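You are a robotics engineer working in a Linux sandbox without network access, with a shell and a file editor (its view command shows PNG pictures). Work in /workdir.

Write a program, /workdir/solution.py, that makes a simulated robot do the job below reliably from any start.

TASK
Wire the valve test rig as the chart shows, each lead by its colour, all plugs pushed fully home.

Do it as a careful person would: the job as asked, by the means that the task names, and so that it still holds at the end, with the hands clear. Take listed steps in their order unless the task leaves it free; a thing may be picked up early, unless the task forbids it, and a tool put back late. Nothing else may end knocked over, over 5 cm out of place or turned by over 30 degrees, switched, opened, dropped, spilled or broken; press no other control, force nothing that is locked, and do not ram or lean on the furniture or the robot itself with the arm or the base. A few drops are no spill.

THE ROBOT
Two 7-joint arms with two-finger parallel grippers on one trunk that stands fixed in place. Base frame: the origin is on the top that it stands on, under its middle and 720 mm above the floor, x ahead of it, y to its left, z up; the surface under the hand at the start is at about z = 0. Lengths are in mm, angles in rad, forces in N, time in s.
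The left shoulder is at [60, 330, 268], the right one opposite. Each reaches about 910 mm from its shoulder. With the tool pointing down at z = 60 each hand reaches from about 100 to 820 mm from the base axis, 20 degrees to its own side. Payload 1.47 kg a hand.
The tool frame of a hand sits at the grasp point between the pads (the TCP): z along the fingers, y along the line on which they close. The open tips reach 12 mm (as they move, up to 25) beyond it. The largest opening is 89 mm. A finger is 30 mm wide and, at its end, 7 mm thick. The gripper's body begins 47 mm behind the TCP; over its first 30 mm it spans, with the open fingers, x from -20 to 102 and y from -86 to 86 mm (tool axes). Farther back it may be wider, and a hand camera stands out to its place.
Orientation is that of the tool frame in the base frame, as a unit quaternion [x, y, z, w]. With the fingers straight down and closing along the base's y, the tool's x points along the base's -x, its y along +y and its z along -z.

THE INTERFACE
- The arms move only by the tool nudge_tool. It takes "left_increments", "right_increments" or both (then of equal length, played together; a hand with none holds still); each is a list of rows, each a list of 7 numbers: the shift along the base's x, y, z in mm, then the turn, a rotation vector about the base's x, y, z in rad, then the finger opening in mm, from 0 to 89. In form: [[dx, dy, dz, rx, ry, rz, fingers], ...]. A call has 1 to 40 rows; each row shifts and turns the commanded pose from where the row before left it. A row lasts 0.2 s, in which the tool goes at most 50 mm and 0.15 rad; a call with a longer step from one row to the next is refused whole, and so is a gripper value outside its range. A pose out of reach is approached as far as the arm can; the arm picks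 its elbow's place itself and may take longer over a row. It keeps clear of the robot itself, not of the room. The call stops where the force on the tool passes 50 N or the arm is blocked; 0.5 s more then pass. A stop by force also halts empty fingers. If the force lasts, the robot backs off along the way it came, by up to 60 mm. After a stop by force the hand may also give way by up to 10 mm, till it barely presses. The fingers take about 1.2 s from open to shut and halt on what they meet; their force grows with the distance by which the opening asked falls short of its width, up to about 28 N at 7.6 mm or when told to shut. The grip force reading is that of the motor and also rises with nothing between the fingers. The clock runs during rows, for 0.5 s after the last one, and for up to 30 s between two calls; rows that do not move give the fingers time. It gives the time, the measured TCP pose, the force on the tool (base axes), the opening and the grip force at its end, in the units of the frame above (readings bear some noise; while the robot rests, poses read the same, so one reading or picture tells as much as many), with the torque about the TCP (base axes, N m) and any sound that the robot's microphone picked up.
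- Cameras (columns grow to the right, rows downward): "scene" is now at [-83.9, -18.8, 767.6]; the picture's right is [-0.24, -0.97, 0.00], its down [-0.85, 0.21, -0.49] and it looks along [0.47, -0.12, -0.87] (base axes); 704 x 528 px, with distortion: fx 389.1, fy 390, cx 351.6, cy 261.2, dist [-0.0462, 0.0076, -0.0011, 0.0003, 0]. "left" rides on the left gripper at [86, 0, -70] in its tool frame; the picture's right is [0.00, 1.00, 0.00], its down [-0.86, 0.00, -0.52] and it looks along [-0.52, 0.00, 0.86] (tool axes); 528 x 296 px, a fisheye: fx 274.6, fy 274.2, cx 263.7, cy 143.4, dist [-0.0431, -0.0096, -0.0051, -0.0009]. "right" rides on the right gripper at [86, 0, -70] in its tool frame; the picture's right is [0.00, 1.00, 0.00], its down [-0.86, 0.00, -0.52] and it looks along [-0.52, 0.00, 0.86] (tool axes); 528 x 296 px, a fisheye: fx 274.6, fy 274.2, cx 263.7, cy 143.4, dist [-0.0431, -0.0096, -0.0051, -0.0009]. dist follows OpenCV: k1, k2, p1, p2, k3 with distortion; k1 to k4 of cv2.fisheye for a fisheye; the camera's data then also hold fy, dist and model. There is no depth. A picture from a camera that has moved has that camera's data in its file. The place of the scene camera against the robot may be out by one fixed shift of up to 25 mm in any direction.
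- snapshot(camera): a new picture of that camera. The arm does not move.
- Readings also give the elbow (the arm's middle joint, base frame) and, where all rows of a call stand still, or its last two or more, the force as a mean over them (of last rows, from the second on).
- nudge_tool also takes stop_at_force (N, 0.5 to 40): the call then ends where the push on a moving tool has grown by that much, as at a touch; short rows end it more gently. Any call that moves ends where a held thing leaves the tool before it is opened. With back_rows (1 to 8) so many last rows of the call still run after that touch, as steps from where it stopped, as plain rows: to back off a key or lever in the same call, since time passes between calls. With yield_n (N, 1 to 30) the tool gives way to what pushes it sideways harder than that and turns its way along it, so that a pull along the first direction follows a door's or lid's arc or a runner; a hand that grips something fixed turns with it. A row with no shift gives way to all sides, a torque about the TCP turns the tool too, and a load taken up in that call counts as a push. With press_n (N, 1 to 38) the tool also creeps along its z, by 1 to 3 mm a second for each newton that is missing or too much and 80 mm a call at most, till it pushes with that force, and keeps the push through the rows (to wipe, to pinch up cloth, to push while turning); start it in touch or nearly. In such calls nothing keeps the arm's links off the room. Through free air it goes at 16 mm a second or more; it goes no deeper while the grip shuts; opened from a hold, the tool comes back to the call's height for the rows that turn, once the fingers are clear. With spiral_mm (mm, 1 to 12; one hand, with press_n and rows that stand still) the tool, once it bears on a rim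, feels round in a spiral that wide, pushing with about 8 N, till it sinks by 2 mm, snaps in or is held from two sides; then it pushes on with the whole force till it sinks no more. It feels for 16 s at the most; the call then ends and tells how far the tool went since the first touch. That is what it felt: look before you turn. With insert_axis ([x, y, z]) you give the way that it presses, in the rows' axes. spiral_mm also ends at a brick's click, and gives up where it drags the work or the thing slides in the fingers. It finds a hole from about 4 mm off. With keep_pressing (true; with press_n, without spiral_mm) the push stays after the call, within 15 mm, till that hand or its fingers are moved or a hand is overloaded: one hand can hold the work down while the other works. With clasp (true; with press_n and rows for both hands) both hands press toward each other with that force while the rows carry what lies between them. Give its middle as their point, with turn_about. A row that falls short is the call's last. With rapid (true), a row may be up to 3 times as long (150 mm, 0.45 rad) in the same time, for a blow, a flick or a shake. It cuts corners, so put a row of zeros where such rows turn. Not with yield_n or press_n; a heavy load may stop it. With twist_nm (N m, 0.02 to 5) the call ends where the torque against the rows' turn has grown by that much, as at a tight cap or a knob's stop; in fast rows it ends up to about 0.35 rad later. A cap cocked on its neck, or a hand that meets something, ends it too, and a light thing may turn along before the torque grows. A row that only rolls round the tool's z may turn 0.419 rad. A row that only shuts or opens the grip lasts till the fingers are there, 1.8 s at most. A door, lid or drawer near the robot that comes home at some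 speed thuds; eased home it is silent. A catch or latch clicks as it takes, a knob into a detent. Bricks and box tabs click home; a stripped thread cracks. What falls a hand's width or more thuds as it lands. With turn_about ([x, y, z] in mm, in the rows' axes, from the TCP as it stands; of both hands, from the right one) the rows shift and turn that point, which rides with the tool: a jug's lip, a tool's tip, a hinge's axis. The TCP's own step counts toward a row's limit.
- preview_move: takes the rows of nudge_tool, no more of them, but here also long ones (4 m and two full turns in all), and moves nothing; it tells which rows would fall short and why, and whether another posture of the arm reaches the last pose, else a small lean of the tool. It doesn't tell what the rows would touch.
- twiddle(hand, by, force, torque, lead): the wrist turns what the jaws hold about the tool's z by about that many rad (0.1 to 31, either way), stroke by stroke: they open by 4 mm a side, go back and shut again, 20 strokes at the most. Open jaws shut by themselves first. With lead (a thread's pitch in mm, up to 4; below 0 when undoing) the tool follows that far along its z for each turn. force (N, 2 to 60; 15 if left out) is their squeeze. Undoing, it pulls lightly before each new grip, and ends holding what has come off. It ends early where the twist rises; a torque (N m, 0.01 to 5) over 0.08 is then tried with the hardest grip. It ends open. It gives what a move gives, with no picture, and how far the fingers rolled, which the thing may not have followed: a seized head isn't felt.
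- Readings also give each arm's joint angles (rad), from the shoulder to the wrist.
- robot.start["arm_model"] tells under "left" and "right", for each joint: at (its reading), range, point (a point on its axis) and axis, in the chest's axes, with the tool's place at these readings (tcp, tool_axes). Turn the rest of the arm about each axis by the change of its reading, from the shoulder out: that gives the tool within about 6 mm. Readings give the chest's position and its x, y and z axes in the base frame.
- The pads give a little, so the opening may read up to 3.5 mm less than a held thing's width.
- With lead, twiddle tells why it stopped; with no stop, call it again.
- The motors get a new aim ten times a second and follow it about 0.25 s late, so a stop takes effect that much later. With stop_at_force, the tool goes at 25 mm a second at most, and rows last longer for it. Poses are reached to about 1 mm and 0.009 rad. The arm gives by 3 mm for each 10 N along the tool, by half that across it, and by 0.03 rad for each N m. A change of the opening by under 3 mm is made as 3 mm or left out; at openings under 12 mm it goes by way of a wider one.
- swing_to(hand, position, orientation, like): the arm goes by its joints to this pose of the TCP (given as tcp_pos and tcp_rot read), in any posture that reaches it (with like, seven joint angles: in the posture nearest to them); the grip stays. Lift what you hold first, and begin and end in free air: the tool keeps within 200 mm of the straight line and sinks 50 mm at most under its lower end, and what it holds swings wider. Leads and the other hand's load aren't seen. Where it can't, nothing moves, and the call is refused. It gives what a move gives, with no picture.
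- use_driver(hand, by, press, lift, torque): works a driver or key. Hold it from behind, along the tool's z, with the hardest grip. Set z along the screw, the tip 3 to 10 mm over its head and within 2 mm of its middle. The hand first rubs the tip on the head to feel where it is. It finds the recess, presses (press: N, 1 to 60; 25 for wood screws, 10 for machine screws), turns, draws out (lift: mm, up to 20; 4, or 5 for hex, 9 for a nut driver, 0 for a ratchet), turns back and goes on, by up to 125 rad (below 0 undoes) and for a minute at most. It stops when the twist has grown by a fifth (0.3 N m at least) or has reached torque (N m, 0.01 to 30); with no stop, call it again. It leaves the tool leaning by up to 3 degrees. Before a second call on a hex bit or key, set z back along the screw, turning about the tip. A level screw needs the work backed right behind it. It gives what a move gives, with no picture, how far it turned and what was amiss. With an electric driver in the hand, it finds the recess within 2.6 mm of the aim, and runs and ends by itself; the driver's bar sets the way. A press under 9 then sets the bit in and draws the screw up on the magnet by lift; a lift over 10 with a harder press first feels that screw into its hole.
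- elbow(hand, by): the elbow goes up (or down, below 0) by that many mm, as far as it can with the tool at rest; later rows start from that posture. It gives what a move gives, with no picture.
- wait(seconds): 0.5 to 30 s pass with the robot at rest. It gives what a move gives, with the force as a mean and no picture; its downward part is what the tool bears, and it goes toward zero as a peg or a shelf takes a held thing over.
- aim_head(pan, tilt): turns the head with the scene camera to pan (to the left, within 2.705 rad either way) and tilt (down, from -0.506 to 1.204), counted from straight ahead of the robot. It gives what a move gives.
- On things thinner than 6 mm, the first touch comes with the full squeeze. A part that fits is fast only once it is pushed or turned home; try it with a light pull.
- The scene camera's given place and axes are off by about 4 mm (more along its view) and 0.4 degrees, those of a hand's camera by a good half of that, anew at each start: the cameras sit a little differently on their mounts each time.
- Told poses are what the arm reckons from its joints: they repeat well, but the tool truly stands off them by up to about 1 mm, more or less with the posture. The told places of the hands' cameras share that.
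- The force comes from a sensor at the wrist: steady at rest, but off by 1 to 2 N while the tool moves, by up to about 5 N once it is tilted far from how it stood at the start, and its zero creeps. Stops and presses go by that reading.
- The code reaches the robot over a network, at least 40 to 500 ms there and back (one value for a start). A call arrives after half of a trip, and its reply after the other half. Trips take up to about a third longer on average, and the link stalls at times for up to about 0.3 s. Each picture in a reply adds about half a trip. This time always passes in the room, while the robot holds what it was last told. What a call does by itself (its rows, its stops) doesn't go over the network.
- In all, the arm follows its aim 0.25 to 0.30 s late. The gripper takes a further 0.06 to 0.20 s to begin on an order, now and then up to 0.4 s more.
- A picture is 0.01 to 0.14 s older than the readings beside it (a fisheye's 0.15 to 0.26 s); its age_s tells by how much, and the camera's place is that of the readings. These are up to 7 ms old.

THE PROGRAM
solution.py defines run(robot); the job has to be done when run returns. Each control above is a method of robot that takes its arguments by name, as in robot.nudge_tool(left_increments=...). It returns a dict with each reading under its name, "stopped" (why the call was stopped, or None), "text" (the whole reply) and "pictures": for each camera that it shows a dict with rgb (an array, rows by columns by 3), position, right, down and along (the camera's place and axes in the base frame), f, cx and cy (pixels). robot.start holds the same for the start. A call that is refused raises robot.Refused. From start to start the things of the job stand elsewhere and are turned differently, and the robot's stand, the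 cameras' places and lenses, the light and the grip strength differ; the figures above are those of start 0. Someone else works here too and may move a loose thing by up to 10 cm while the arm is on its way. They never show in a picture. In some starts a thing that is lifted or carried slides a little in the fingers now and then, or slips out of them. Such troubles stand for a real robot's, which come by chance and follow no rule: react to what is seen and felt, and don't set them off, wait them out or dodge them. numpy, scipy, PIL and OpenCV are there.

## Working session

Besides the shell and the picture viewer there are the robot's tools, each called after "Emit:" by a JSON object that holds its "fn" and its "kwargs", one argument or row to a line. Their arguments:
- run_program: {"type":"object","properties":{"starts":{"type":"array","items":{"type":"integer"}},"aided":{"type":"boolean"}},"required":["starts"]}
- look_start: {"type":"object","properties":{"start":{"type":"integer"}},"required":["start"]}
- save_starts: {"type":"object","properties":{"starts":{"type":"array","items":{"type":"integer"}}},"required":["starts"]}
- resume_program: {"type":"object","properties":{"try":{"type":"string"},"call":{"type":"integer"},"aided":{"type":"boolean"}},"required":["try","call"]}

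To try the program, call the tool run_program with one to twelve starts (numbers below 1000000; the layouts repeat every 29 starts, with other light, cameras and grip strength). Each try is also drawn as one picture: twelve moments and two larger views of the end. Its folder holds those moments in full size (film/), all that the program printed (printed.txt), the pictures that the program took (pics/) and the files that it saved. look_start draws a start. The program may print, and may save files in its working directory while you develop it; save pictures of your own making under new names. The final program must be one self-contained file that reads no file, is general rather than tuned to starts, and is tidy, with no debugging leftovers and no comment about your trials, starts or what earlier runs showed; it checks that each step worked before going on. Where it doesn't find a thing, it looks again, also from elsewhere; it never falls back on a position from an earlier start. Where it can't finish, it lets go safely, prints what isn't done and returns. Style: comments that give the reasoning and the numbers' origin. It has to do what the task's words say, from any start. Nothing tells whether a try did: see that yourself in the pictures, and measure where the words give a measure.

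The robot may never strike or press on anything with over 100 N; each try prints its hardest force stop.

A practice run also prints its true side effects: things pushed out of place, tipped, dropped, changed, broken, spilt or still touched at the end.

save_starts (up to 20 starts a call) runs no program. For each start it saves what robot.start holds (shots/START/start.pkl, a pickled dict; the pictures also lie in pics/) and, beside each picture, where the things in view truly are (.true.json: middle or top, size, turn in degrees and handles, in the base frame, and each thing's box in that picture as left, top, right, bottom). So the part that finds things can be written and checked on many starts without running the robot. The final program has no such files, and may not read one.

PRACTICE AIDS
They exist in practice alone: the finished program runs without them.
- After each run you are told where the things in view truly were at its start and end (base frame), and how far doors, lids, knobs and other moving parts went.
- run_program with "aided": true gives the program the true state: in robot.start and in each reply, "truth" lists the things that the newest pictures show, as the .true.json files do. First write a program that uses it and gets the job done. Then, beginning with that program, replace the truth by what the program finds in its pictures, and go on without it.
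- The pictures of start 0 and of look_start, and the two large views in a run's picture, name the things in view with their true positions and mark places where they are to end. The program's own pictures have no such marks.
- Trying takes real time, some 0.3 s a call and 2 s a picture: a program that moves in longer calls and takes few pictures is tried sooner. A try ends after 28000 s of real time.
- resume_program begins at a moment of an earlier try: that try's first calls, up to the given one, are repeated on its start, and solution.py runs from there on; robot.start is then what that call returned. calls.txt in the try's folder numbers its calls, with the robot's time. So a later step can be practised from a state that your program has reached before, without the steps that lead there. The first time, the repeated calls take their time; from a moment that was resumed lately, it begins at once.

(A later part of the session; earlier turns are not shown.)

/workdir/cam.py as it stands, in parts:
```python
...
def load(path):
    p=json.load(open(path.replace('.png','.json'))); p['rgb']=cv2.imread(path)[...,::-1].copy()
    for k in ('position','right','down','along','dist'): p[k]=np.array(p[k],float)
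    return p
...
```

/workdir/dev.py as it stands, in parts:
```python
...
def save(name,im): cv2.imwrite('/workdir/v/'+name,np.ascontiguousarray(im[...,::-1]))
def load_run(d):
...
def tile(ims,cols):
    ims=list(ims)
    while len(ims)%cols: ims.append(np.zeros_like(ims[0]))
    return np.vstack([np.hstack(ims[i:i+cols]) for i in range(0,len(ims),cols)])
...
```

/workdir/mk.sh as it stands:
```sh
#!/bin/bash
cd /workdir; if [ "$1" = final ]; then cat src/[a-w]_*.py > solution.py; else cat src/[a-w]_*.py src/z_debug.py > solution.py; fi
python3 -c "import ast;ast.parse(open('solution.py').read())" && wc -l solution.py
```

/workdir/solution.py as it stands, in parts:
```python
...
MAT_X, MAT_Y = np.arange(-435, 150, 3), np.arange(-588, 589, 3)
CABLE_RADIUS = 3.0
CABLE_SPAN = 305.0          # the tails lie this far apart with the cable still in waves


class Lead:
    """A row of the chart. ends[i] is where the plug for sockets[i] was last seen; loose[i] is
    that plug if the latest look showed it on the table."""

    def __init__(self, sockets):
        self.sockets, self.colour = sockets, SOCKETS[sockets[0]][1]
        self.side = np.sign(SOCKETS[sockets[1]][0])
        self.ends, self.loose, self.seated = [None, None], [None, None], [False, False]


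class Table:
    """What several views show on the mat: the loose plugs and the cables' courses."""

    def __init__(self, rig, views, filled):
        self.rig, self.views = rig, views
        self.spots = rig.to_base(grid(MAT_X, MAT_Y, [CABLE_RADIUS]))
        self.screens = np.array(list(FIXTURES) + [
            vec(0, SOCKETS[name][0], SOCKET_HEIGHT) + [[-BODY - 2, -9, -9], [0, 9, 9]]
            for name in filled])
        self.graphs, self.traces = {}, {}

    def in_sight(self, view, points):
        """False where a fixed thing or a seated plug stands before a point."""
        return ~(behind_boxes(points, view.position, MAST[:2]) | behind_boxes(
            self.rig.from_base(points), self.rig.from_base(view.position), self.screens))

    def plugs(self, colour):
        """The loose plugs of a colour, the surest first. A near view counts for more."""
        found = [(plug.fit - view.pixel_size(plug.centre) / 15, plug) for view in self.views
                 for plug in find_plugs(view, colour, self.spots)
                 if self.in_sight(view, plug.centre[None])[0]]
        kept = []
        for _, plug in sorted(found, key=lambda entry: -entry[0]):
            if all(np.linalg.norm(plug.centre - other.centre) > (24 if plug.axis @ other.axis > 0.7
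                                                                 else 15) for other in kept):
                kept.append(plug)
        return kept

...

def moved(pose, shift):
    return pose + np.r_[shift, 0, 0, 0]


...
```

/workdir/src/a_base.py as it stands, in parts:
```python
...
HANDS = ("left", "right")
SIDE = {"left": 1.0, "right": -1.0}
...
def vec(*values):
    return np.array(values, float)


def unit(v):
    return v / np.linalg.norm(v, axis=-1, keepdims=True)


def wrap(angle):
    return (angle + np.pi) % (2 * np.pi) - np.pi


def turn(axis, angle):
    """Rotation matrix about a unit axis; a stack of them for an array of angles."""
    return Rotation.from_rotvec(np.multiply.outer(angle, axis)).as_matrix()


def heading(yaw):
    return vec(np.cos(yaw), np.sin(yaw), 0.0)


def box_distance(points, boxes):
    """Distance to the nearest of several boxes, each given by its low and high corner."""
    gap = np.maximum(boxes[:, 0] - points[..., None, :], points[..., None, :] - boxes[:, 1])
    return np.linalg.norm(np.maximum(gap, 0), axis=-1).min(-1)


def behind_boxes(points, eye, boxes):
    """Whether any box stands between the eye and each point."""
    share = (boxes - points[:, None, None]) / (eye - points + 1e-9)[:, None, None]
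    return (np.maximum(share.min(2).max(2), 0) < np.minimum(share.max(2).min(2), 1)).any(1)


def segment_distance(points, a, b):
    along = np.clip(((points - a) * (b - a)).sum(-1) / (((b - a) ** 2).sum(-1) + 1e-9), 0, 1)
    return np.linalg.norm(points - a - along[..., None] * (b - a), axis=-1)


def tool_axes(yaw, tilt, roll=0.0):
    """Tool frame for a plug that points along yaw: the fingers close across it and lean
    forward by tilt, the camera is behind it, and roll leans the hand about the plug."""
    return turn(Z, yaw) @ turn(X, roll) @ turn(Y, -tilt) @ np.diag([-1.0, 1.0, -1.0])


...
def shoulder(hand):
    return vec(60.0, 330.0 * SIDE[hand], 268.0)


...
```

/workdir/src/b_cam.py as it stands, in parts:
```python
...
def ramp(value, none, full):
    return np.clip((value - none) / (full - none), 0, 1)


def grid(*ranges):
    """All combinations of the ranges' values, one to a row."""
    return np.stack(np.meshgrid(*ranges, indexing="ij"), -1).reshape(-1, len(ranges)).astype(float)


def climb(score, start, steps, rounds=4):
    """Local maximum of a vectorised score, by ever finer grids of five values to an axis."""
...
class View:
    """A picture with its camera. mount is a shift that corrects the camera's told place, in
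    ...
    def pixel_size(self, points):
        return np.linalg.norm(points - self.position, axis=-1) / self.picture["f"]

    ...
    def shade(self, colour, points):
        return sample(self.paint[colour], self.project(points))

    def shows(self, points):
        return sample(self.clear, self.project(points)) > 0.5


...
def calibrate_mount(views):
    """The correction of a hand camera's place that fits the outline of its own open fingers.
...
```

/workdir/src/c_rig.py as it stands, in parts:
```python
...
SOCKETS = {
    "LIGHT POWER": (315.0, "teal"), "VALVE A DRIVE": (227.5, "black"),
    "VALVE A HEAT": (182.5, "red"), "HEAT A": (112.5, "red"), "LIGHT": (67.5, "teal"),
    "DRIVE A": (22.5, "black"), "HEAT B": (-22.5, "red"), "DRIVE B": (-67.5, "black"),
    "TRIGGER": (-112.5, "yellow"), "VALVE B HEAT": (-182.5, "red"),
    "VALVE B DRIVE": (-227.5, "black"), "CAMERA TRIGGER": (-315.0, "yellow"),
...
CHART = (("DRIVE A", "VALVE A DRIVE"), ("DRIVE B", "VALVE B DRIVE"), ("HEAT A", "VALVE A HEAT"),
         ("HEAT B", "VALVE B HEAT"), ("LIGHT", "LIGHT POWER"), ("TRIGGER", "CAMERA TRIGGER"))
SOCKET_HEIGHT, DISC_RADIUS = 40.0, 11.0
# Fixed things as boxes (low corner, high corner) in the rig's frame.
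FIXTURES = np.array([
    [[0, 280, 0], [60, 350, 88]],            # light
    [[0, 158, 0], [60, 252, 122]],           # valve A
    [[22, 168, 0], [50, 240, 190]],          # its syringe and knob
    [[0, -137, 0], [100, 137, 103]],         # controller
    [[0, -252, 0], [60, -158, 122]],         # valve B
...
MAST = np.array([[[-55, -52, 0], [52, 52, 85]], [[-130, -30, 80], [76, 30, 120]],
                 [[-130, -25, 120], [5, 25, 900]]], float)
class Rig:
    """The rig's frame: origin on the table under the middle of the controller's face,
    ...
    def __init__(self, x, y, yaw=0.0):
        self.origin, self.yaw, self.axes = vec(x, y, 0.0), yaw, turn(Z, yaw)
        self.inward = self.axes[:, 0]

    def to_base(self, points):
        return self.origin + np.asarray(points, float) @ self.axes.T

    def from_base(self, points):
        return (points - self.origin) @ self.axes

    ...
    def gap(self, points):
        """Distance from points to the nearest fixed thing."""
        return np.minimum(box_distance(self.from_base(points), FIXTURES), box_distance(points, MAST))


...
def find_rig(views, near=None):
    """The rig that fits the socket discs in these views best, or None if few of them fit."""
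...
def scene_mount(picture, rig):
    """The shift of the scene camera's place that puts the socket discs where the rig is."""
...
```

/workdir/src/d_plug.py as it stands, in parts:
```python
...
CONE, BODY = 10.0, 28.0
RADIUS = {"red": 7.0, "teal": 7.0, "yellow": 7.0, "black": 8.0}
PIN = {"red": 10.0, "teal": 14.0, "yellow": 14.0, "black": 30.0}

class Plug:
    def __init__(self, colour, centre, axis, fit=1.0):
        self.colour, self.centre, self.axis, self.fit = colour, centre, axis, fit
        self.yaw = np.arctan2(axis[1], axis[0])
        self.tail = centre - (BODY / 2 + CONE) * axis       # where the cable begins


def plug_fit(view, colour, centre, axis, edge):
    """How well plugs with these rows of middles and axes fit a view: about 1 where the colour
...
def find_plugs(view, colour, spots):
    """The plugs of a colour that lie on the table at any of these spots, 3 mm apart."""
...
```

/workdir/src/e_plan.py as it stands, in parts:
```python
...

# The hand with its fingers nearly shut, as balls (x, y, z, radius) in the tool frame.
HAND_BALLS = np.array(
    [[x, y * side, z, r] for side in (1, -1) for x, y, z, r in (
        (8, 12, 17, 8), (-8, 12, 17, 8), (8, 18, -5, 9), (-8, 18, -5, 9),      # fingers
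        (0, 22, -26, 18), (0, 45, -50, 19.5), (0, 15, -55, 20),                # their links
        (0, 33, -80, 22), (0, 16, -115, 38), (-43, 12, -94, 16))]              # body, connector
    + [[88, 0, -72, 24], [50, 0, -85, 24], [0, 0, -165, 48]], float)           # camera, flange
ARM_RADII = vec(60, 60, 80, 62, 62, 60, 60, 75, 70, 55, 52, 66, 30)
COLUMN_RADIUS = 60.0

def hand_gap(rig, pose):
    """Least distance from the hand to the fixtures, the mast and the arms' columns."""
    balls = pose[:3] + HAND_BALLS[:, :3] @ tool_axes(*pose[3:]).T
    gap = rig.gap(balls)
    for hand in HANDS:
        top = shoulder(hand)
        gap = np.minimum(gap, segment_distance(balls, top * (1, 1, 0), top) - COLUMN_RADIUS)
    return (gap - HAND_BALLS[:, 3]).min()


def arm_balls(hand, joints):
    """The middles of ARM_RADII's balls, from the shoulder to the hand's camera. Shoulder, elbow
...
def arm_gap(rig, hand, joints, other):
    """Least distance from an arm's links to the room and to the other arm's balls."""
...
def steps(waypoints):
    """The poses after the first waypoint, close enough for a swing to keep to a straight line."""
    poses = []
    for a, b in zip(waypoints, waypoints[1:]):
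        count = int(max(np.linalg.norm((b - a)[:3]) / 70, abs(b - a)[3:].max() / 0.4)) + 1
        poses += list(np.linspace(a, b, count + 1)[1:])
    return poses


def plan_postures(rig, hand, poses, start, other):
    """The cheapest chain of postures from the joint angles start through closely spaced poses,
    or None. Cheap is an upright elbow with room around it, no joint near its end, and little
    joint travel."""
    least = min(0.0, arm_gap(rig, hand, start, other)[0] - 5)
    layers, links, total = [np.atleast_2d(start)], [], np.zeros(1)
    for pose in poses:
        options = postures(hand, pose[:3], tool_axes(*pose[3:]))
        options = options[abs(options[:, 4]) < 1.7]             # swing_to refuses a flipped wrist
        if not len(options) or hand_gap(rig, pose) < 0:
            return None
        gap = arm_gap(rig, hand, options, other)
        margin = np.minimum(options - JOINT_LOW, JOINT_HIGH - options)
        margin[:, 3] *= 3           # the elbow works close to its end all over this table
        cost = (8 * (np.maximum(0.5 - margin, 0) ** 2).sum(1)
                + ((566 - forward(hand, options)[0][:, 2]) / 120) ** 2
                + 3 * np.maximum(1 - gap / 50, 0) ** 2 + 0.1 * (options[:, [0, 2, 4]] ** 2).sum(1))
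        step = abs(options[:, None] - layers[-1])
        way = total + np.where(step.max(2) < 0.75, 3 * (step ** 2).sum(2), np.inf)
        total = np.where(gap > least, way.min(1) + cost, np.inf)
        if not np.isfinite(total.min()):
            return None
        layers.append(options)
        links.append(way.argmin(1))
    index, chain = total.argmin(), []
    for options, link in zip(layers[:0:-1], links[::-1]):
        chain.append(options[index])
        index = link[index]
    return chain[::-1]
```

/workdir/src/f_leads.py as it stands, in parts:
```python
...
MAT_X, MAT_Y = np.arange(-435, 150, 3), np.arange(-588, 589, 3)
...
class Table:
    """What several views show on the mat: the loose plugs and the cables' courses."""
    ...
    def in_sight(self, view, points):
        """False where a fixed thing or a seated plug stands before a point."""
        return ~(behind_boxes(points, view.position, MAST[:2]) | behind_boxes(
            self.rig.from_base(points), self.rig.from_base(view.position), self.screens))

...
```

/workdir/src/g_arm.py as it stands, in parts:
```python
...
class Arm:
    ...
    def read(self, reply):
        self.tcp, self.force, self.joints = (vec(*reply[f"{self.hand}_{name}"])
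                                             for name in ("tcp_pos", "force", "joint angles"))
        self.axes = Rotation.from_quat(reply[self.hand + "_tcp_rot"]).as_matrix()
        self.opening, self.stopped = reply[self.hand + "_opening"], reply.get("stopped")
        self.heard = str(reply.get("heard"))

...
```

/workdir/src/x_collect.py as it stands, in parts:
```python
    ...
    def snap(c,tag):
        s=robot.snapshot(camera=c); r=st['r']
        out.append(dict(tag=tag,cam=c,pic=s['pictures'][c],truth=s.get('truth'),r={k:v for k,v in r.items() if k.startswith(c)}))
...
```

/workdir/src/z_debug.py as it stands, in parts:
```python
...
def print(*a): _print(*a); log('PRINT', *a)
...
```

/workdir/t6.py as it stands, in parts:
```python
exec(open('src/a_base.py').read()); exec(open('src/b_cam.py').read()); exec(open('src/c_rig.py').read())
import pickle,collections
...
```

```bash
cd /workdir && python3 -c "
import json,glob
names=set()
for f in glob.glob('shots/*/pics/*.true.json'):
    d=json.load(open(f))
    for t in (d if isinstance(d,list) else d['things']): names.add(t['name'])
print(names)
d=json.load(open('shots/10/pics/000_scene.true.json'))
for t in (d if isinstance(d,list) else d['things']):
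    if 'yellow' in t['name']: print(t)
"; cat > t19.py <<'EOF'
exec(open('dev.py').read())
L={}
for s in range(29):
    st=pickle.load(open(f'shots/{s}/start.pkl','rb')); rig=find_rig([View(st['pictures']['scene'])])
    x=min((323,373,423),key=lambda v:abs(v-7-rig.origin[0])); y=min(np.arange(-188,113,50),key=lambda v:abs(v-rig.origin[1])); rig=Rig(x,y)
    T={}
    for f in glob.glob(f'shots/{s}/pics/*.true.json')+glob.glob(f'shots/{s+29}/pics/*.true.json'):
        d=json.load(open(f))
        for t in (d if isinstance(d,list) else d['things']):
            if 'lead' in t['name']: T[t['name'].split()[0],tuple(t['centre'])]=rig.from_base(np.array(t['corners'])[:2])[:,:2]
    L[s]=(x,y,[(k[0],v) for k,v in T.items()])
    print(s,x,y,*['%s(%d,%d;%d,%d)'%(k[0][0],*v.ravel()) for k,v in sorted(T.items(),key=lambda t:(t[1][:,1].mean()<0,-t[1][:,0].mean()))])
pickle.dump(L,open('layouts.pkl','wb'))
EOF
python3 t19.py
```

```text
{'teal lead', 'teal plug', 'yellow lead', 'red plug', 'black plug', 'red lead', 'black lead'}
{'name': 'yellow lead', 'centre': [173.0, -378.0, 3.0], 'corners': [[164.0, -219.0, 7.0], [186.0, -536.0, 7.0], [186.0, -536.0, 7.0], [164.0, -219.0, 7.0]], 'top_z': 7.0, 'box': [402, 264, 467, 286]}
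0 423 -138 r(-40,422;-58,110) t(-152,102;-152,102) b(-220,394;-225,81) y(-77,-121;-44,-432) b(-144,-393;-144,-393) r(-258,-275;-258,-275)
1 423 -38 r(-65,392;-89,80) t(-229,398;-148,95) y(-49,-142;3,-451) b(-115,-434;-115,-434) r(-243,-359;-243,-359) b(-333,-11;-333,-11)
2 423 -138 r(-44,377;-63,64) t(-157,377;-135,65) y(-37,-140;26,-447) b(-120,-426;-120,-426) b(-120,-426;-120,-426) r(-221,-95;-178,-405) b(-300,-16;-300,-16)
3 423 -138 r(-76,395;-46,83) t(-189,409;-130,102) b(-259,405;-219,95) y(-51,-423;-51,-423) r(-167,-364;-167,-364) b(-250,-279;-250,-279)
4 423 12 r(-83,110;-83,110) t(-198,50;-198,50) b(-306,31;-306,31) y(-150,4;-89,-303) b(-123,-445;-123,-445) r(-239,-373;-239,-373)
5 423 -38 r(-77,362;-88,49) t(-151,308;-159,-5) b(-171,450;-169,138) r(-166,-163;-85,-465) y(-144,-419;-144,-419) b(-245,-19;-151,-318)
6 423 -38 r(-49,379;-63,66) t(-146,396;-122,84) y(-39,-112;4,-422) b(-141,-435;-141,-435) b(-256,-9;-256,-9) r(-326,18;-246,-285)
7 373 -138 r(-41,344;-53,31) t(-225,13;-225,13) t(-225,13;-225,13) b(-271,57;-271,57) y(-107,27;-69,-284) b(-144,-78;-109,-389) r(-193,-267;-193,-267)
8 423 -138 r(-67,134;-67,134) t(-135,17;-135,17) b(-199,414;-196,101) y(-47,-393;-47,-393) b(-143,-120;-122,-432) r(-271,-88;-176,-386)
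9 373 112 r(-38,137;-38,137) t(-110,378;-124,65) b(-191,422;-198,109) y(-30,-396;-30,-396) b(-139,-110;-105,-421) r(-227,-37;-197,-348)
10 323 -188 r(-37,444;-37,131) t(-128,408;-110,95) b(-170,443;-177,130) b(-84,-169;-22,-476) y(-159,-31;-138,-348) r(-182,-345;-182,-345) r(-182,-345;-182,-345)
11 423 12 r(-47,406;-34,93) b(-77,477;-80,164) t(-140,406;-154,93) y(-50,-130;23,-435) r(-205,-274;-205,-274) b(-224,-387;-224,-387)
12 423 -138 r(-38,122;-38,122) t(-138,430;-109,118) b(-298,329;-281,16) b(-116,-393;-116,-393) y(-155,-315;-155,-315) r(-267,-272;-267,-272)
13 423 -138 r(-28,439;-53,127) t(-85,351;-39,41) b(-294,330;-235,22) y(-101,-310;-101,-310) b(-130,-448;-130,-448) r(-151,-368;-151,-368)
14 423 -138 t(-90,78;-90,78) b(-197,430;-217,118) y(-88,-117;-70,-429) r(-137,-22;-137,-22) r(-161,-261;-161,-261) b(-228,-91;-153,-394)
15 423 -138 r(-85,438;-88,125) t(-150,370;-99,61) b(-261,13;-261,13) y(-49,-379;-49,-379) b(-139,-426;-139,-426) r(-281,-370;-281,-370)
16 373 -138 r(-35,387;-30,74) t(-78,461;-92,149) y(-64,-6;-35,-317) b(-136,-398;-136,-398) r(-233,-366;-233,-366) b(-248,-16;-248,-16)
17 423 -38 r(-54,365;-79,53) t(-151,76;-151,76) b(-189,115;-189,115) y(-38,-144;5,-454) b(-118,-385;-118,-385) r(-269,-386;-269,-386)
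18 423 -138 r(-56,137;-56,137) t(-71,69;-71,69) b(-295,355;-262,44) y(-68,-64;-43,-376) b(-99,-391;-99,-391) r(-248,-107;-166,-409)
19 373 -188 r(-33,294;-31,-19) t(-82,159;-82,159) y(-91,-310;-91,-310) b(-134,-409;-134,-409) r(-197,-294;-197,-294) b(-287,-14;-287,-14)
20 423 -88 r(-15,422;-37,110) t(-114,394;-130,81) b(-237,17;-237,17) y(-69,-68;-51,-380) r(-183,-65;-155,-370) b(-244,-370;-244,-370)
21 423 -38 r(-47,338;-36,25) t(-105,103;-105,103) b(-301,11;-301,11) b(-153,-420;-153,-420) y(-168,-326;-168,-326) r(-238,-330;-238,-330)
22 423 -38 r(-52,360;-31,48) t(-48,477;-43,166) b(-270,10;-270,10) y(-84,-313;-84,-313) r(-228,-76;-209,-388) b(-254,-304;-254,-304)
23 373 -188 r(-68,410;-75,97) t(-144,418;-133,106) b(-235,40;-235,40) y(-45,-410;-45,-410) b(-135,-435;-135,-435) r(-167,-342;-167,-342)
24 423 -88 r(-56,436;-48,131) t(-101,148;-101,148) b(-258,388;-189,83) y(-40,-312;-40,-312) r(-205,-133;-181,-443) b(-225,-397;-225,-397)
25 423 -138 r(-57,430;-66,117) b(-173,448;-196,136) t(-238,339;-162,36) r(-96,-153;-13,-454) y(-151,-83;-93,-391) b(-126,-378;-126,-378)
26 423 -38 r(-78,51;-78,51) t(-169,420;-133,109) y(-153,-57;-61,-356) b(-256,-329;-256,-329) r(-318,40;-231,-261) b(-283,-33;-283,-33)
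27 423 -38 r(-61,378;-79,72) t(-85,148;-85,148) b(-222,36;-222,36) b(-121,-452;-121,-452) y(-160,-345;-160,-345) r(-313,37;-266,-272)
28 423 -138 r(-77,350;-38,39) t(-76,130;-76,130) b(-301,298;-247,-10) y(-53,-138;-35,-451) b(-128,-432;-128,-432) r(-193,-363;-193,-363)
```

```bash
cd /workdir && cat > t20.py <<'EOF'
exec(open('dev.py').read())
rig,meta,view=load_run('runs/016_start4')
sv=[n for n,m in meta.items() if m['cam']=='scene' and 'survey' in m['who']]
ims=[]
for n in (sv[0],sv[4],sv[-1]):
    views=[view(n),view(n+1),view(n+2)]; T=Table(rig,views,[])
    for mode in ('max','best'):
        im=np.zeros((len(T.spots),3))
        seen=np.array([v.shows(T.spots)&T.in_sight(v,T.spots) for v in views])
        for c,rgb in (('black',(255,255,255)),('red',(255,0,0)),('teal',(0,200,255)),('yellow',(255,255,0))):
            sh=np.array([v.shade(c+' cable',T.spots) for v in views])*seen
            if mode=='max': s=sh.max(0)
            else:
                mat=np.array([v.shade('mat',T.spots) for v in views])
                s=np.sort(np.where(seen,sh,np.nan),0)[0]
                s=np.nan_to_num(np.nanmin(np.where(seen,np.array([ndimage.maximum_filter(x.reshape(len(MAT_X),-1),3).ravel() for x in sh]),np.nan),0))*(sh.max(0)>0.5)
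            im=np.maximum(im,s[:,None]*rgb)
        ims.append(cv2.resize(im.reshape(len(MAT_X),-1,3)[::-1,::-1].astype('u1'),None,fx=1.7,fy=1.7,interpolation=cv2.INTER_NEAREST))
save('cover.png',tile(ims,2))
EOF
python3 t20.py 2>/dev/null
```

```text
(no output)
```

View /workdir/v/cover.png

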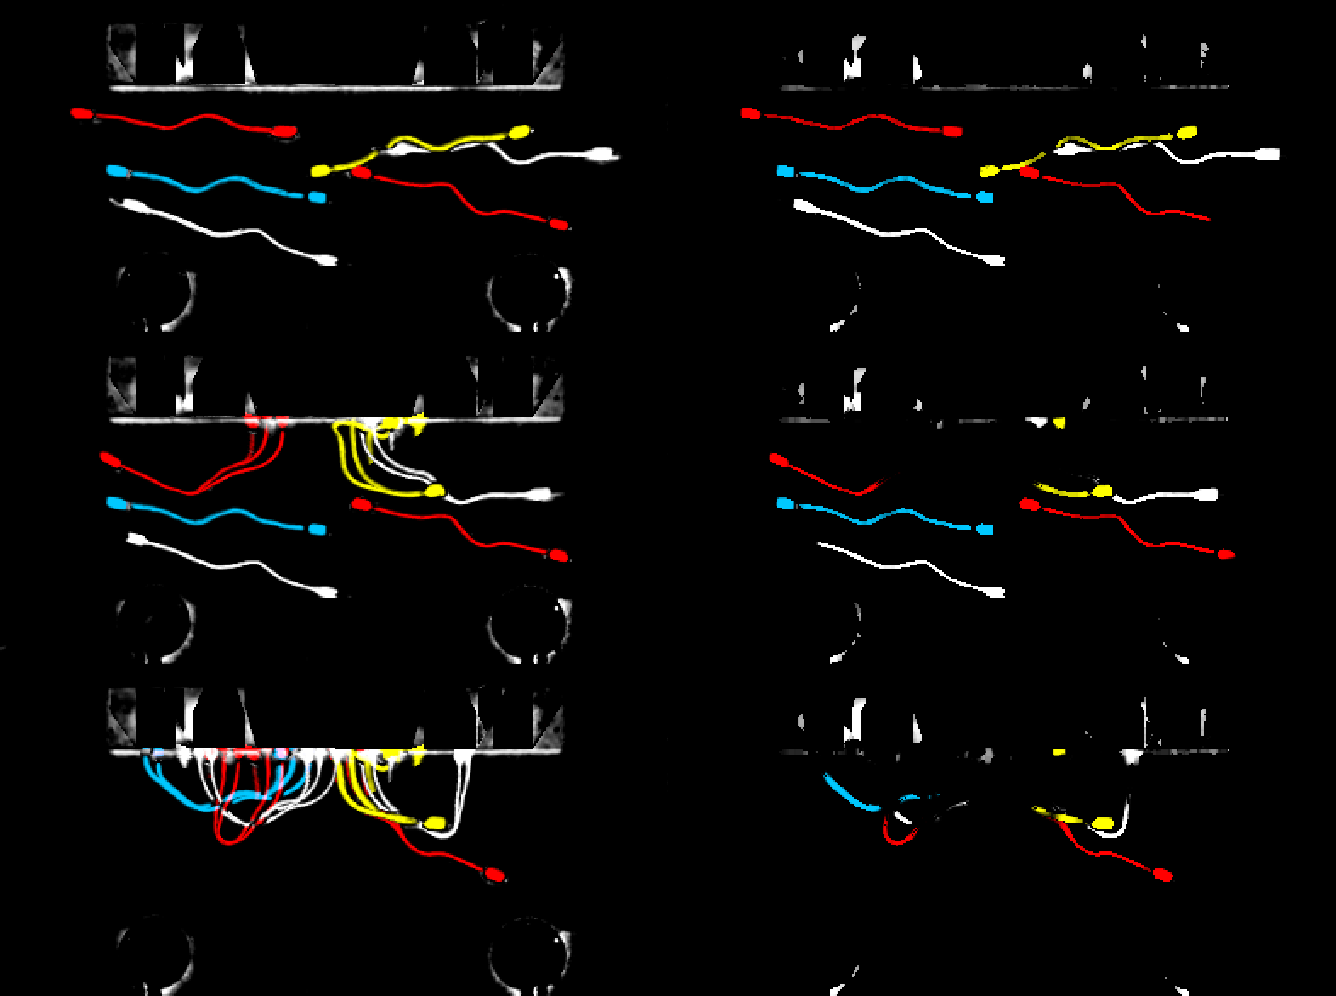

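```bash
cd /workdir && cp -r src src_v1 && python3 - <<'EOF'
import re
def sub(f,a,b):
    s=open(f).read(); assert s.count(a)==1,(f,a,s.count(a)); open(f,'w').write(s.replace(a,b))
# --- rig
sub('src/c_rig.py','''FIXTURES = np.array([
''','''FIXTURES = np.array([
    [[-13, -385, 0], [110, 385, 6]],         # base plate
''')
sub('src/c_rig.py','''        self.inward = self.axes[:, 0]
''','''        self.inward = self.axes[:, 0]
        self.boxes = FIXTURES       # the seated plugs join these
''')
sub('src/c_rig.py','''        return np.minimum(box_distance(self.from_base(points), FIXTURES), box_distance(points, MAST))
''','''        return np.minimum(box_distance(self.from_base(points), self.boxes), box_distance(points, MAST))

    def in_sight(self, view, points):
        """False where a fixed thing stands before a point."""
        return ~(behind_boxes(points, view.position, MAST[:2])
                 | behind_boxes(self.from_base(points), self.from_base(view.position), self.boxes))
''')
# --- plugs
sub('src/d_plug.py','''

class Plug:
    def __init__(self, colour, centre, axis, fit=1.0):
        self.colour, self.centre, self.axis, self.fit = colour, centre, axis, fit
        self.yaw = np.arctan2(axis[1], axis[0])
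        self.tail = centre - (BODY / 2 + CONE) * axis       # where the cable begins
''','''CABLE_RADIUS = 3.0
OPEN, SHUT = 24.0, 0.0      # at OPEN the fingers fit between sockets 45 mm apart


class Piece:
    """A round part of a lead that the fingers can take, opened to its own opening."""

    def __init__(self, colour, centre, axis, fit=1.0):
        self.colour, self.centre, self.axis, self.fit = colour, centre, axis, fit
        self.yaw = np.arctan2(axis[1], axis[0])

    def covered(self, view, along, aside):
        """On how many points of a grid beside the piece a close view shows some lead."""
        points = self.centre * (1, 1, 0) + grid(along, aside, [CABLE_RADIUS]) @ turn(Z, self.yaw).T
        return (np.max([view.shade(colour, points) for colour in RADIUS], 0) > 0.6).sum()


class Plug(Piece):
    opening = OPEN

    @property
    def radius(self):
        return RADIUS[self.colour]

    @property
    def tail(self):
        """Where the cable begins."""
        return self.centre - (BODY / 2 + CONE) * self.axis

    def find_again(self, view, reach):
        """The same plug in a close view, or None."""
        shifts = np.arange(-reach, reach + 1, 3)
        near = [seen for seen in find_plugs(view, self.colour, self.centre + grid(shifts, shifts, [0]))
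                if seen.axis @ self.axis > 0.8]
        return max(near, default=None,
                   key=lambda seen: seen.fit - np.linalg.norm(seen.centre - self.centre) / 100)

    def hemmed_in(self, view):
        """Whether a lead lies where a finger comes down, or across the pin."""
        finger, pin = np.arange(self.radius + 3.5, 18, 2), np.arange(4, BODY / 2 + PIN[self.colour], 2)
        return (self.covered(view, np.arange(-19, 4, 2), np.r_[-finger, finger]) > 4
                or all(self.covered(view, pin, side * finger[:2]) > 1 for side in (1, -1)))


class Stretch(Piece):
    """As much of a cable as the fingers are wide."""
    radius, opening = CABLE_RADIUS, 17.0

    def find_again(self, view, reach):
        """The same cable in a close view, or None: its colour in a line, and none beside it."""
        def placed(aside, twist):
            across = np.cross(Z, self.axis)
            return self.centre + np.multiply.outer(aside, across), turn(Z, twist) @ self.axis

        def fit(places):
            centre, axis = placed(*places.T)
            line = centre[:, None] + np.arange(-18, 11, 4)[:, None] * axis[:, None]
            shade = [view.shade(self.colour, line + aside * np.cross(Z, axis)[:, None]).mean(1)
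                     for aside in (-4.5, -1.8, 1.8, 4.5)]
            return np.dot([-0.4, 0.5, 0.5, -0.4], shade) - abs(places[:, 0]) / 150

        places = grid(np.arange(-reach, reach + 1), np.arange(-0.5, 0.51, 0.1))
        best, score = climb(fit, places[fit(places).argmax()], (0.4, 0.04), 2)
        return Stretch(self.colour, *placed(*best)) if score > 0.4 else None

    def hemmed_in(self, view):
        return self.covered(view, np.arange(-17, 8, 2), (-14, -12, -10, 10, 12, 14)) > 6
''')
# --- plan
sub('src/e_plan.py','''# The hand with its fingers nearly shut, as balls (x, y, z, radius) in the tool frame.
HAND_BALLS = np.array(
    [[x, y * side, z, r] for side in (1, -1) for x, y, z, r in (
        (8, 12, 17, 8), (-8, 12, 17, 8), (8, 18, -5, 9), (-8, 18, -5, 9),      # fingers
        (0, 22, -26, 18), (0, 45, -50, 19.5), (0, 15, -55, 20),                # their links
        (0, 33, -80, 22), (0, 16, -115, 38), (-43, 12, -94, 16))]              # body, connector
    + [[88, 0, -72, 24], [50, 0, -85, 24], [0, 0, -165, 48]], float)           # camera, flange
''','''# The shut hand as balls in the tool frame: x, y, z, radius, and how far each moves along y
# for a millimetre of opening.
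HAND_BALLS = np.array(
    [[x, y * side, z, r, spread * side] for side in (1, -1) for x, y, z, r, spread in (
        (8, 0, 17, 8, 0.5), (-8, 0, 17, 8, 0.5), (8, 6, -5, 9, 0.5), (-8, 6, -5, 9, 0.5),  # fingers
        (0, 10, -26, 18, 0.5), (0, 39, -50, 19.5, 0.25), (0, 15, -55, 20, 0),              # links
        (0, 33, -80, 22, 0), (0, 16, -115, 38, 0), (-43, 12, -94, 16, 0))]                 # body
    + [[88, 0, -72, 24, 0], [50, 0, -85, 24, 0], [0, 0, -165, 48, 0]])           # camera, flange
''')
sub('src/e_plan.py','''def hand_gap(rig, pose):
    """Least distance from the hand to the fixtures, the mast and the arms' columns."""
    balls = pose[:3] + HAND_BALLS[:, :3] @ tool_axes(*pose[3:]).T
''','''def hand_gap(rig, pose, opening=OPEN):
    """Least distance from the hand to the fixtures, the mast and the arms' columns."""
    balls = pose[:3] + (HAND_BALLS[:, :3] + HAND_BALLS[:, 4:] * opening * Y) @ tool_axes(*pose[3:]).T
''')
sub('src/e_plan.py','''        count = int(max(np.linalg.norm((b - a)[:3]) / 70, abs(b - a)[3:].max() / 0.4)) + 1
''','''        stride = 70 if min(a[2], b[2]) < 160 else 110
        count = int(max(np.linalg.norm((b - a)[:3]) / stride, abs(b - a)[3:].max() / 0.45)) + 1
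''')
sub('src/e_plan.py','def plan_postures(rig, hand, poses, start, other):','def plan_postures(rig, hand, poses, start, other, opening):')
sub('src/e_plan.py','''    least = min(0.0, arm_gap(rig, hand, start, other)[0] - 5)
''','''    least = min(10.0, arm_gap(rig, hand, start, other)[0] - 5)
''')
sub('src/e_plan.py','''        options = options[abs(options[:, 4]) < 1.7]             # swing_to refuses a flipped wrist
        if not len(options) or hand_gap(rig, pose) < 0:
''','''        # swing_to refuses a flipped wrist, and an elbow folded to its end evades sideways.
        options = options[(abs(options[:, 4]) < 1.7) & (options[:, 3] < 3.08)]
        if not len(options) or hand_gap(rig, pose, opening) < 0:
''')
EOF
cat > src/f_leads.py <<'EOF'


# ------------------------------------------------------------------------------ the leads

# The mat in the rig's frame, as a grid of spots 3 mm apart.
MAT_X, MAT_Y = np.arange(-435, 150, 3), np.arange(-588, 589, 3)
CABLE_SPAN = 305.0          # the tails lie this far apart with the cable still in waves


class End:
    """One end of a row of the chart: a socket, and the plug that belongs in it."""

    def __init__(self, name, at_port):
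        self.name, self.at_port = name, at_port
        self.place, self.colour = SOCKETS[name]
        self.mate = None            # the other end of the lead
        self.plug = None            # where the plug was last seen
        self.loose = False          # the latest survey showed it on the table
        self.seated = False
        self.awkward = False        # it could not be gripped where it lies
        self.setbacks = 0

    @property
    def box(self):
        """The room that the seated plug takes, in the rig's frame."""
        return vec(0, self.place, SOCKET_HEIGHT) + [[-BODY - CONE, -8, -8], [0, 8, 8]]


class Table:
    """What several views show on the mat: the loose plugs and the cables' courses."""

    def __init__(self, rig, views):
        self.rig, self.views = rig, views
        self.spots = rig.to_base(grid(MAT_X, MAT_Y, [CABLE_RADIUS]))
        self.covers, self.traces = {}, {}

    def index(self, points):
        """The numbers of the spots under some points."""
        x, y, _ = np.moveaxis(self.rig.from_base(points), -1, 0)
        return np.ravel_multi_index(np.round([(x - MAT_X[0]) / 3, (y - MAT_Y[0]) / 3]).astype(int),
                                    (len(MAT_X), len(MAT_Y)), mode="clip")

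    def plugs(self, colour):
        """The loose plugs of a colour, the surest first. A near view counts for more."""
        found = [(plug.fit - view.pixel_size(plug.centre) / 15, plug) for view in self.views
                 for plug in find_plugs(view, colour, self.spots)
                 if self.rig.in_sight(view, plug.centre[None])[0]]
        kept = []
        for _, plug in sorted(found, key=lambda entry: -entry[0]):
            if all(np.linalg.norm(plug.centre - other.centre) > (24 if plug.axis @ other.axis > 0.7
                                                                 else 15) for other in kept):
                kept.append(plug)
        return kept

    def cover(self, colour):
        """How surely a lead of this colour lies on each spot."""
        if colour not in self.covers:
            cover = self.covers[colour] = np.zeros(len(self.spots))
            for view in self.views:
                shade = view.shade(colour + " cable", self.spots)
                hits = np.flatnonzero(shade > np.maximum(cover, 0.1))
                hits = hits[self.rig.in_sight(view, self.spots[hits])]
                cover[hits] = shade[hits]
        return self.covers[colour]

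    def tolls(self, plug):
        """For each spot the cheapest way from a plug's tail, as its toll and the spot before.
        A step is nearly free along the plug's colour, and costs its length in mm elsewhere."""
        key = plug.colour, self.index(plug.tail)
        if key not in self.traces:
            toll = 0.03 + ramp(self.cover(plug.colour), 0.6, 0.1)
            index = np.arange(len(toll)).reshape(len(MAT_X), -1)
            a, b = (np.concatenate([part.ravel() for part in parts]) for parts in (
                (index[1:], index[:, 1:], index[1:, 1:], index[1:, :-1]),
                (index[:-1], index[:, :-1], index[:-1, :-1], index[:-1, 1:])))
            length = np.linalg.norm(self.spots[a] - self.spots[b], axis=1)
            graph = sparse.csr_matrix((length * (toll[a] + toll[b]) / 2, (a, b)), (len(toll),) * 2)
            self.traces[key] = csgraph.dijkstra(graph, False, key[1], return_predecessors=True)
        return self.traces[key]

    def course(self, plug, goal):
        """The cable's likeliest course from a plug's tail to a point."""
        before, course = self.tolls(plug)[1], [self.index(goal)]
        while before[course[-1]] >= 0:
            course.append(before[course[-1]])
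        return ndimage.gaussian_filter1d(self.spots[course[::-1]], 2, axis=0, mode="nearest")

    def room(self, plug, course):
        """For each spot the distance to anything but this plug and its cable."""
        def distance(marked):
            return 3 * ndimage.distance_transform_edt(~marked.reshape(len(MAT_X), -1)).ravel()

        own = np.zeros(len(self.spots), bool)
        own[self.index(course)] = True
        apart = np.minimum(distance(own), segment_distance(
            self.spots, plug.tail, plug.centre + 20 * plug.axis) - 6)
        return distance(np.any([(self.cover(colour) > 0.5) & (apart > (12 if colour == plug.colour else 6))
                                for colour in RADIUS], 0))


def match_plugs(table, ends):
    """Tells the loose plugs of one colour to its open ends: by the cables that join them, by
    where each end was last seen, and at first by nearness to the sockets."""
    wanted = [end for end in ends if not end.seated]
    plugs = table.plugs(ends[0].colour)[:len(wanted) + 1]

    def doubt(choice):
        total, chosen = 0.0, {end: end.plug for end in ends}
        for end, plug in zip(wanted, choice):
            chosen[end] = plug
            if plug is None:
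                total += 2.0
                continue
            total += np.linalg.norm(plug.centre - table.rig.socket(end.name)) / 600 - plug.fit
            if end.plug is not None:
                total += min(np.linalg.norm(plug.centre - end.plug.centre) / 200, 1.0)
        for a, b in ((chosen[end], chosen[end.mate]) for end in ends if end.at_port):
            if a is not None and b is not None:
                total += min(table.tolls(a)[0][table.index(b.tail)] / 100, 1.2)
                total += 4.0 * (np.linalg.norm(a.tail - b.tail) > CABLE_SPAN + 45)
        return total

    choices = dict.fromkeys(permutations(plugs + [None] * len(wanted), len(wanted)))
    for end, plug in zip(wanted, min(choices, key=doubt)):
        end.loose = plug is not None
        if end.loose:
            end.awkward &= end.plug is not None and np.linalg.norm(plug.centre - end.plug.centre) < 12
            end.plug = plug
EOF
cat > src/g_arm.py <<'EOF'


# -------------------------------------------------------------------------------- an arm

class Setback(Exception):
    """A step did not work. The job goes on from a new look at the table."""


def moved(pose, shift):
    return pose + np.r_[shift, 0, 0, 0]


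class Arm:
    """An arm with its gripper and camera, and its latest readings."""

    def __init__(self, robot, hand):
        self.robot, self.hand, self.side = robot, hand, SIDE[hand]
        self.mount = np.zeros(3)            # correction of the camera's place
        self.aim_error = np.zeros(3)        # how far off it found the sockets so far
        self.grip = 89.0                    # the opening asked
        self.read(robot.start)

    def read(self, reply):
        self.tcp, self.force, self.joints = (vec(*reply[f"{self.hand}_{name}"])
                                             for name in ("tcp_pos", "force", "joint angles"))
        self.axes = Rotation.from_quat(reply[self.hand + "_tcp_rot"]).as_matrix()
        self.opening, self.stopped = reply[self.hand + "_opening"], reply.get("stopped") or ""
        self.heard = str(reply.get("heard"))

    def bearing(self, point):
        x, y, _ = point - shoulder(self.hand)
        return np.arctan2(y, x)

    def wound(self, point, yaw, last_joint=0.0):
        """The yaw, give or take whole turns, that the hand has over a point with its last joint
        nearest to an angle."""
        near = self.bearing(point) + self.side * (last_joint + np.pi)
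        return near + wrap(yaw - near)

    @property
    def pose(self):
        yaw, roll, tilt = Rotation.from_matrix(self.axes * (-1, 1, -1)).as_euler("ZXY")
        return np.r_[self.tcp, self.wound(self.tcp, yaw, self.joints[6]), -tilt, roll]

    def nudge(self, shift=(0, 0, 0), spin=(0, 0, 0), step=25.0, still=0, **options):
        """Shifts and turns the commanded pose in rows of about step mm."""
        count = min(int(max(np.linalg.norm(shift) / step, np.linalg.norm(spin) / 0.12)) + 1, 36)
        row = (np.r_[shift, spin] / count).tolist()
        rows = [row + [self.grip]] * count + [[0.0] * 6 + [self.grip]] * still
        self.read(self.robot.nudge_tool(**{self.hand + "_increments": rows}, **options))
        if "blocked" in self.stopped:
            raise Setback(f"the {self.hand} arm is blocked")

    def spin_to(self, pose):
        return Rotation.from_matrix(tool_axes(*pose[3:]) @ self.axes.T).as_rotvec()

    def go(self, pose, **options):
        self.nudge(pose[:3] - self.tcp, self.spin_to(pose), **options)

    def set_grip(self, opening):
        if opening != self.grip:
            self.grip = opening
            self.nudge()

    def holds(self, piece):
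        return abs(self.opening - 2 * piece.radius) < 1.5

    def swing(self, pose, joints):
        force = self.force
        try:
            self.read(self.robot.swing_to(
                hand=self.hand, position=pose[:3].tolist(), like=joints.tolist(),
                orientation=Rotation.from_matrix(tool_axes(*pose[3:])).as_quat().tolist()))
        except self.robot.Refused:
            self.go(pose, step=15)
        # A lead that trails freely pulls with less than 2 N.
        if (self.stopped or np.linalg.norm(self.tcp - pose[:3]) > 15
                or np.linalg.norm(self.force) > np.linalg.norm(force) + 6):
            raise Setback(f"the {self.hand} arm was held up")

    def view(self, picture):
        return View(picture, self.mount, (self.tcp, self.axes, self.opening))

    def look(self):
        return self.view(self.robot.snapshot(camera=self.hand)["pictures"][self.hand])
EOF
cat > src/h_job.py <<'EOF'


# -------------------------------------------------------------------------------- the job

CORNER = vec(15.0, 0.0, 24.9)       # the fingertips' rear corner, lowest when the hand leans
GRIP_BACK = 19.5                    # it goes this far behind the body's middle, which leaves
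#                                     4 mm of the body before the fingers
HOVER = 75.0                        # lift over the grip for looking and carrying
TOW_HEIGHT = 35.0                   # the fingertips pass over other leads at this height
# A socket's mouth draws in a pin from 2 mm off, so probes 3 mm apart leave no gap.
PROBES = 3.0 * np.array([(0, 0, 0), (0, 1, 0), (0, -1, 0), (0, 0.5, 0.87), (0, -0.5, 0.87),
                         (0, 0.5, -0.87), (0, -0.5, -0.87)])


def grip_pose(point, yaw, tilt, roll=0.0):
    """The hand's pose with the fingertips' lowest corner on the table at a point."""
    return np.r_[point * (1, 1, 0) - tool_axes(yaw, tilt, roll) @ CORNER, yaw, tilt, roll]


def piece_grip(piece, near_yaw, tilt):
    return grip_pose(piece.centre - GRIP_BACK * piece.axis, near_yaw + wrap(piece.yaw - near_yaw), tilt)


def fingertips(pose):
    return pose[:3] + tool_axes(*pose[3:]) @ CORNER


def socket_tilt(name):
    """The hand leans back from the panel, more where a syringe stands over the socket."""
    return np.radians(14 if name in ("VALVE A HEAT", "VALVE B DRIVE") else 10)


class Job:
    def __init__(self, robot):
        self.robot = robot
        self.arms = [Arm(robot, hand) for hand in HANDS]
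        self.rig, self.scene_mount, self.table = None, np.zeros(3), None
        self.ends = []
        for socket, port in CHART:
            a, b = End(socket, False), End(port, True)
            a.mate, b.mate = b, a
            self.ends += [a, b]

    # ---- getting about

    def plan(self, arm, waypoints, opening=OPEN):
        other = self.arms[arm is self.arms[0]]
        return plan_postures(self.rig, arm.hand, steps([arm.pose] + waypoints), arm.joints,
                             arm_balls(other.hand, other.joints)[0], opening)

    def travel(self, arm, waypoints, then=()):
        """Swings through the waypoints, in postures from which those in then can be reached."""
        chain = self.plan(arm, waypoints + list(then), min(arm.opening, OPEN))
        if chain is None:
            raise Setback(f"no way for the {arm.hand} arm")
        for pose, joints in zip(steps([arm.pose] + waypoints), chain):
            arm.swing(pose, joints)

    def park_pose(self, arm):
        """High beside the rig: out of the other arm's way, and looking down on the leads."""
        place = vec(280, self.rig.origin[1] + 400 * arm.side, 450)
        return np.r_[place, arm.bearing(place) + 0.45 * arm.side, -0.35, 0]

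    def lane(self, pose, distance):
        """The pose, drawn back to at least this distance from the panel."""
        return moved(pose, -max(0, self.rig.from_base(pose[:3])[0] + distance) * self.rig.inward)

    def way_out(self, pose):
        """From low down: straight up clear of the plugs, then up and away from the units."""
        low = [np.r_[pose[:2], 103, pose[3:]]] if pose[2] < 98 else []
        return low + [self.lane(np.r_[pose[:2], max(pose[2], 165), pose[3:5], 0], 100)]

    def way_in(self, pose):
        return self.way_out(pose)[::-1]

    def park(self, arm):
        goal, out = self.park_pose(arm), self.way_out(arm.pose)
        if np.linalg.norm(arm.tcp - goal[:3]) < 5:
            return
        # A wrist wound far round unwinds at the parking place, clear of the other arm.
        unwind = [np.r_[goal[:3], out[-1][3:]]] * int(abs(out[-1][3] - goal[3]) > 4)
        self.travel(arm, out * int(arm.tcp[2] < 250) + unwind + [goal])

    # ---- looking

    def scene_view(self):
        return View(self.robot.snapshot(camera="scene")["pictures"]["scene"], self.scene_mount)

    def prepare(self):
        """Finds the rig, parks the arms, and calibrates the cameras and the sockets' place."""
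        start = self.robot.start["pictures"]
        finger_views = {arm: [arm.view(start[arm.hand])] for arm in self.arms}
        self.rig = find_rig([View(start["scene"])])
        for pan in (0.0, -0.4, 0.4):
            if self.rig is None:
                self.robot.aim_head(pan=pan, tilt=1.0)
                self.rig = find_rig([self.scene_view()])
        if self.rig is None:
            raise Setback("the rig is not in sight")
        for arm in sorted(self.arms, key=lambda arm: arm.side * (self.rig.origin - arm.tcp)[1]):
            self.park(arm)
        self.robot.aim_head(pan=0.0, tilt=1.15)
        for arm in self.arms:
            finger_views[arm].append(arm.look())
            arm.mount = calibrate_mount(finger_views[arm])
        views = [arm.view(finger_views[arm][-1].picture) for arm in self.arms]
        self.rig = find_rig(views, self.rig) or self.rig

        # Near the fingers, where they are calibrated, the hand cameras are good to 0.5 mm.
        views = []
        for arm in self.arms:
            pose = np.r_[self.rig.to_base([-65, 145 * arm.side, 85]), self.rig.yaw, 0.2, 0]
            self.travel(arm, self.way_in(pose)[:1] + [pose])
            arm.nudge()
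            views.append(arm.look())
            arm.set_grip(OPEN)
            self.park(arm)
        self.rig = find_rig(views, self.rig) or self.rig
        self.scene_mount = scene_mount(self.scene_view().picture, self.rig)

    def survey(self, more_views=()):
        views = [self.scene_view()] + [arm.look() for arm in self.arms] + list(more_views)
        self.table = Table(self.rig, views)
        for colour in RADIUS:
            match_plugs(self.table, [end for end in self.ends if end.colour == colour])

    def look_around(self):
        """Nearer views: of the middle, beside the mast, and of both ends of the rig."""
        views = []
        for arm in self.arms:
            for place, turned in ((self.rig.to_base([-100, 400 * arm.side, 250]), 0.5),
                                  (self.rig.to_base([-120, 160 * arm.side, 230]), 0.3),
                                  (vec(230, 110 * arm.side, 230), 0.3)):
                pose = np.r_[place, arm.bearing(place) + turned * arm.side, -0.3, 0]
                if self.plan(arm, [pose, self.park_pose(arm)]):
                    self.travel(arm, [pose], [self.park_pose(arm)])
                    arm.nudge()
                    views.append(arm.look())
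            self.park(arm)
        return views

    # ---- choosing

    def seat_pose(self, arm, name, held):
        """The hand's pose with the plug home; held is the body's middle in the tool frame."""
        angles = (self.rig.yaw, socket_tilt(name), 0.0)
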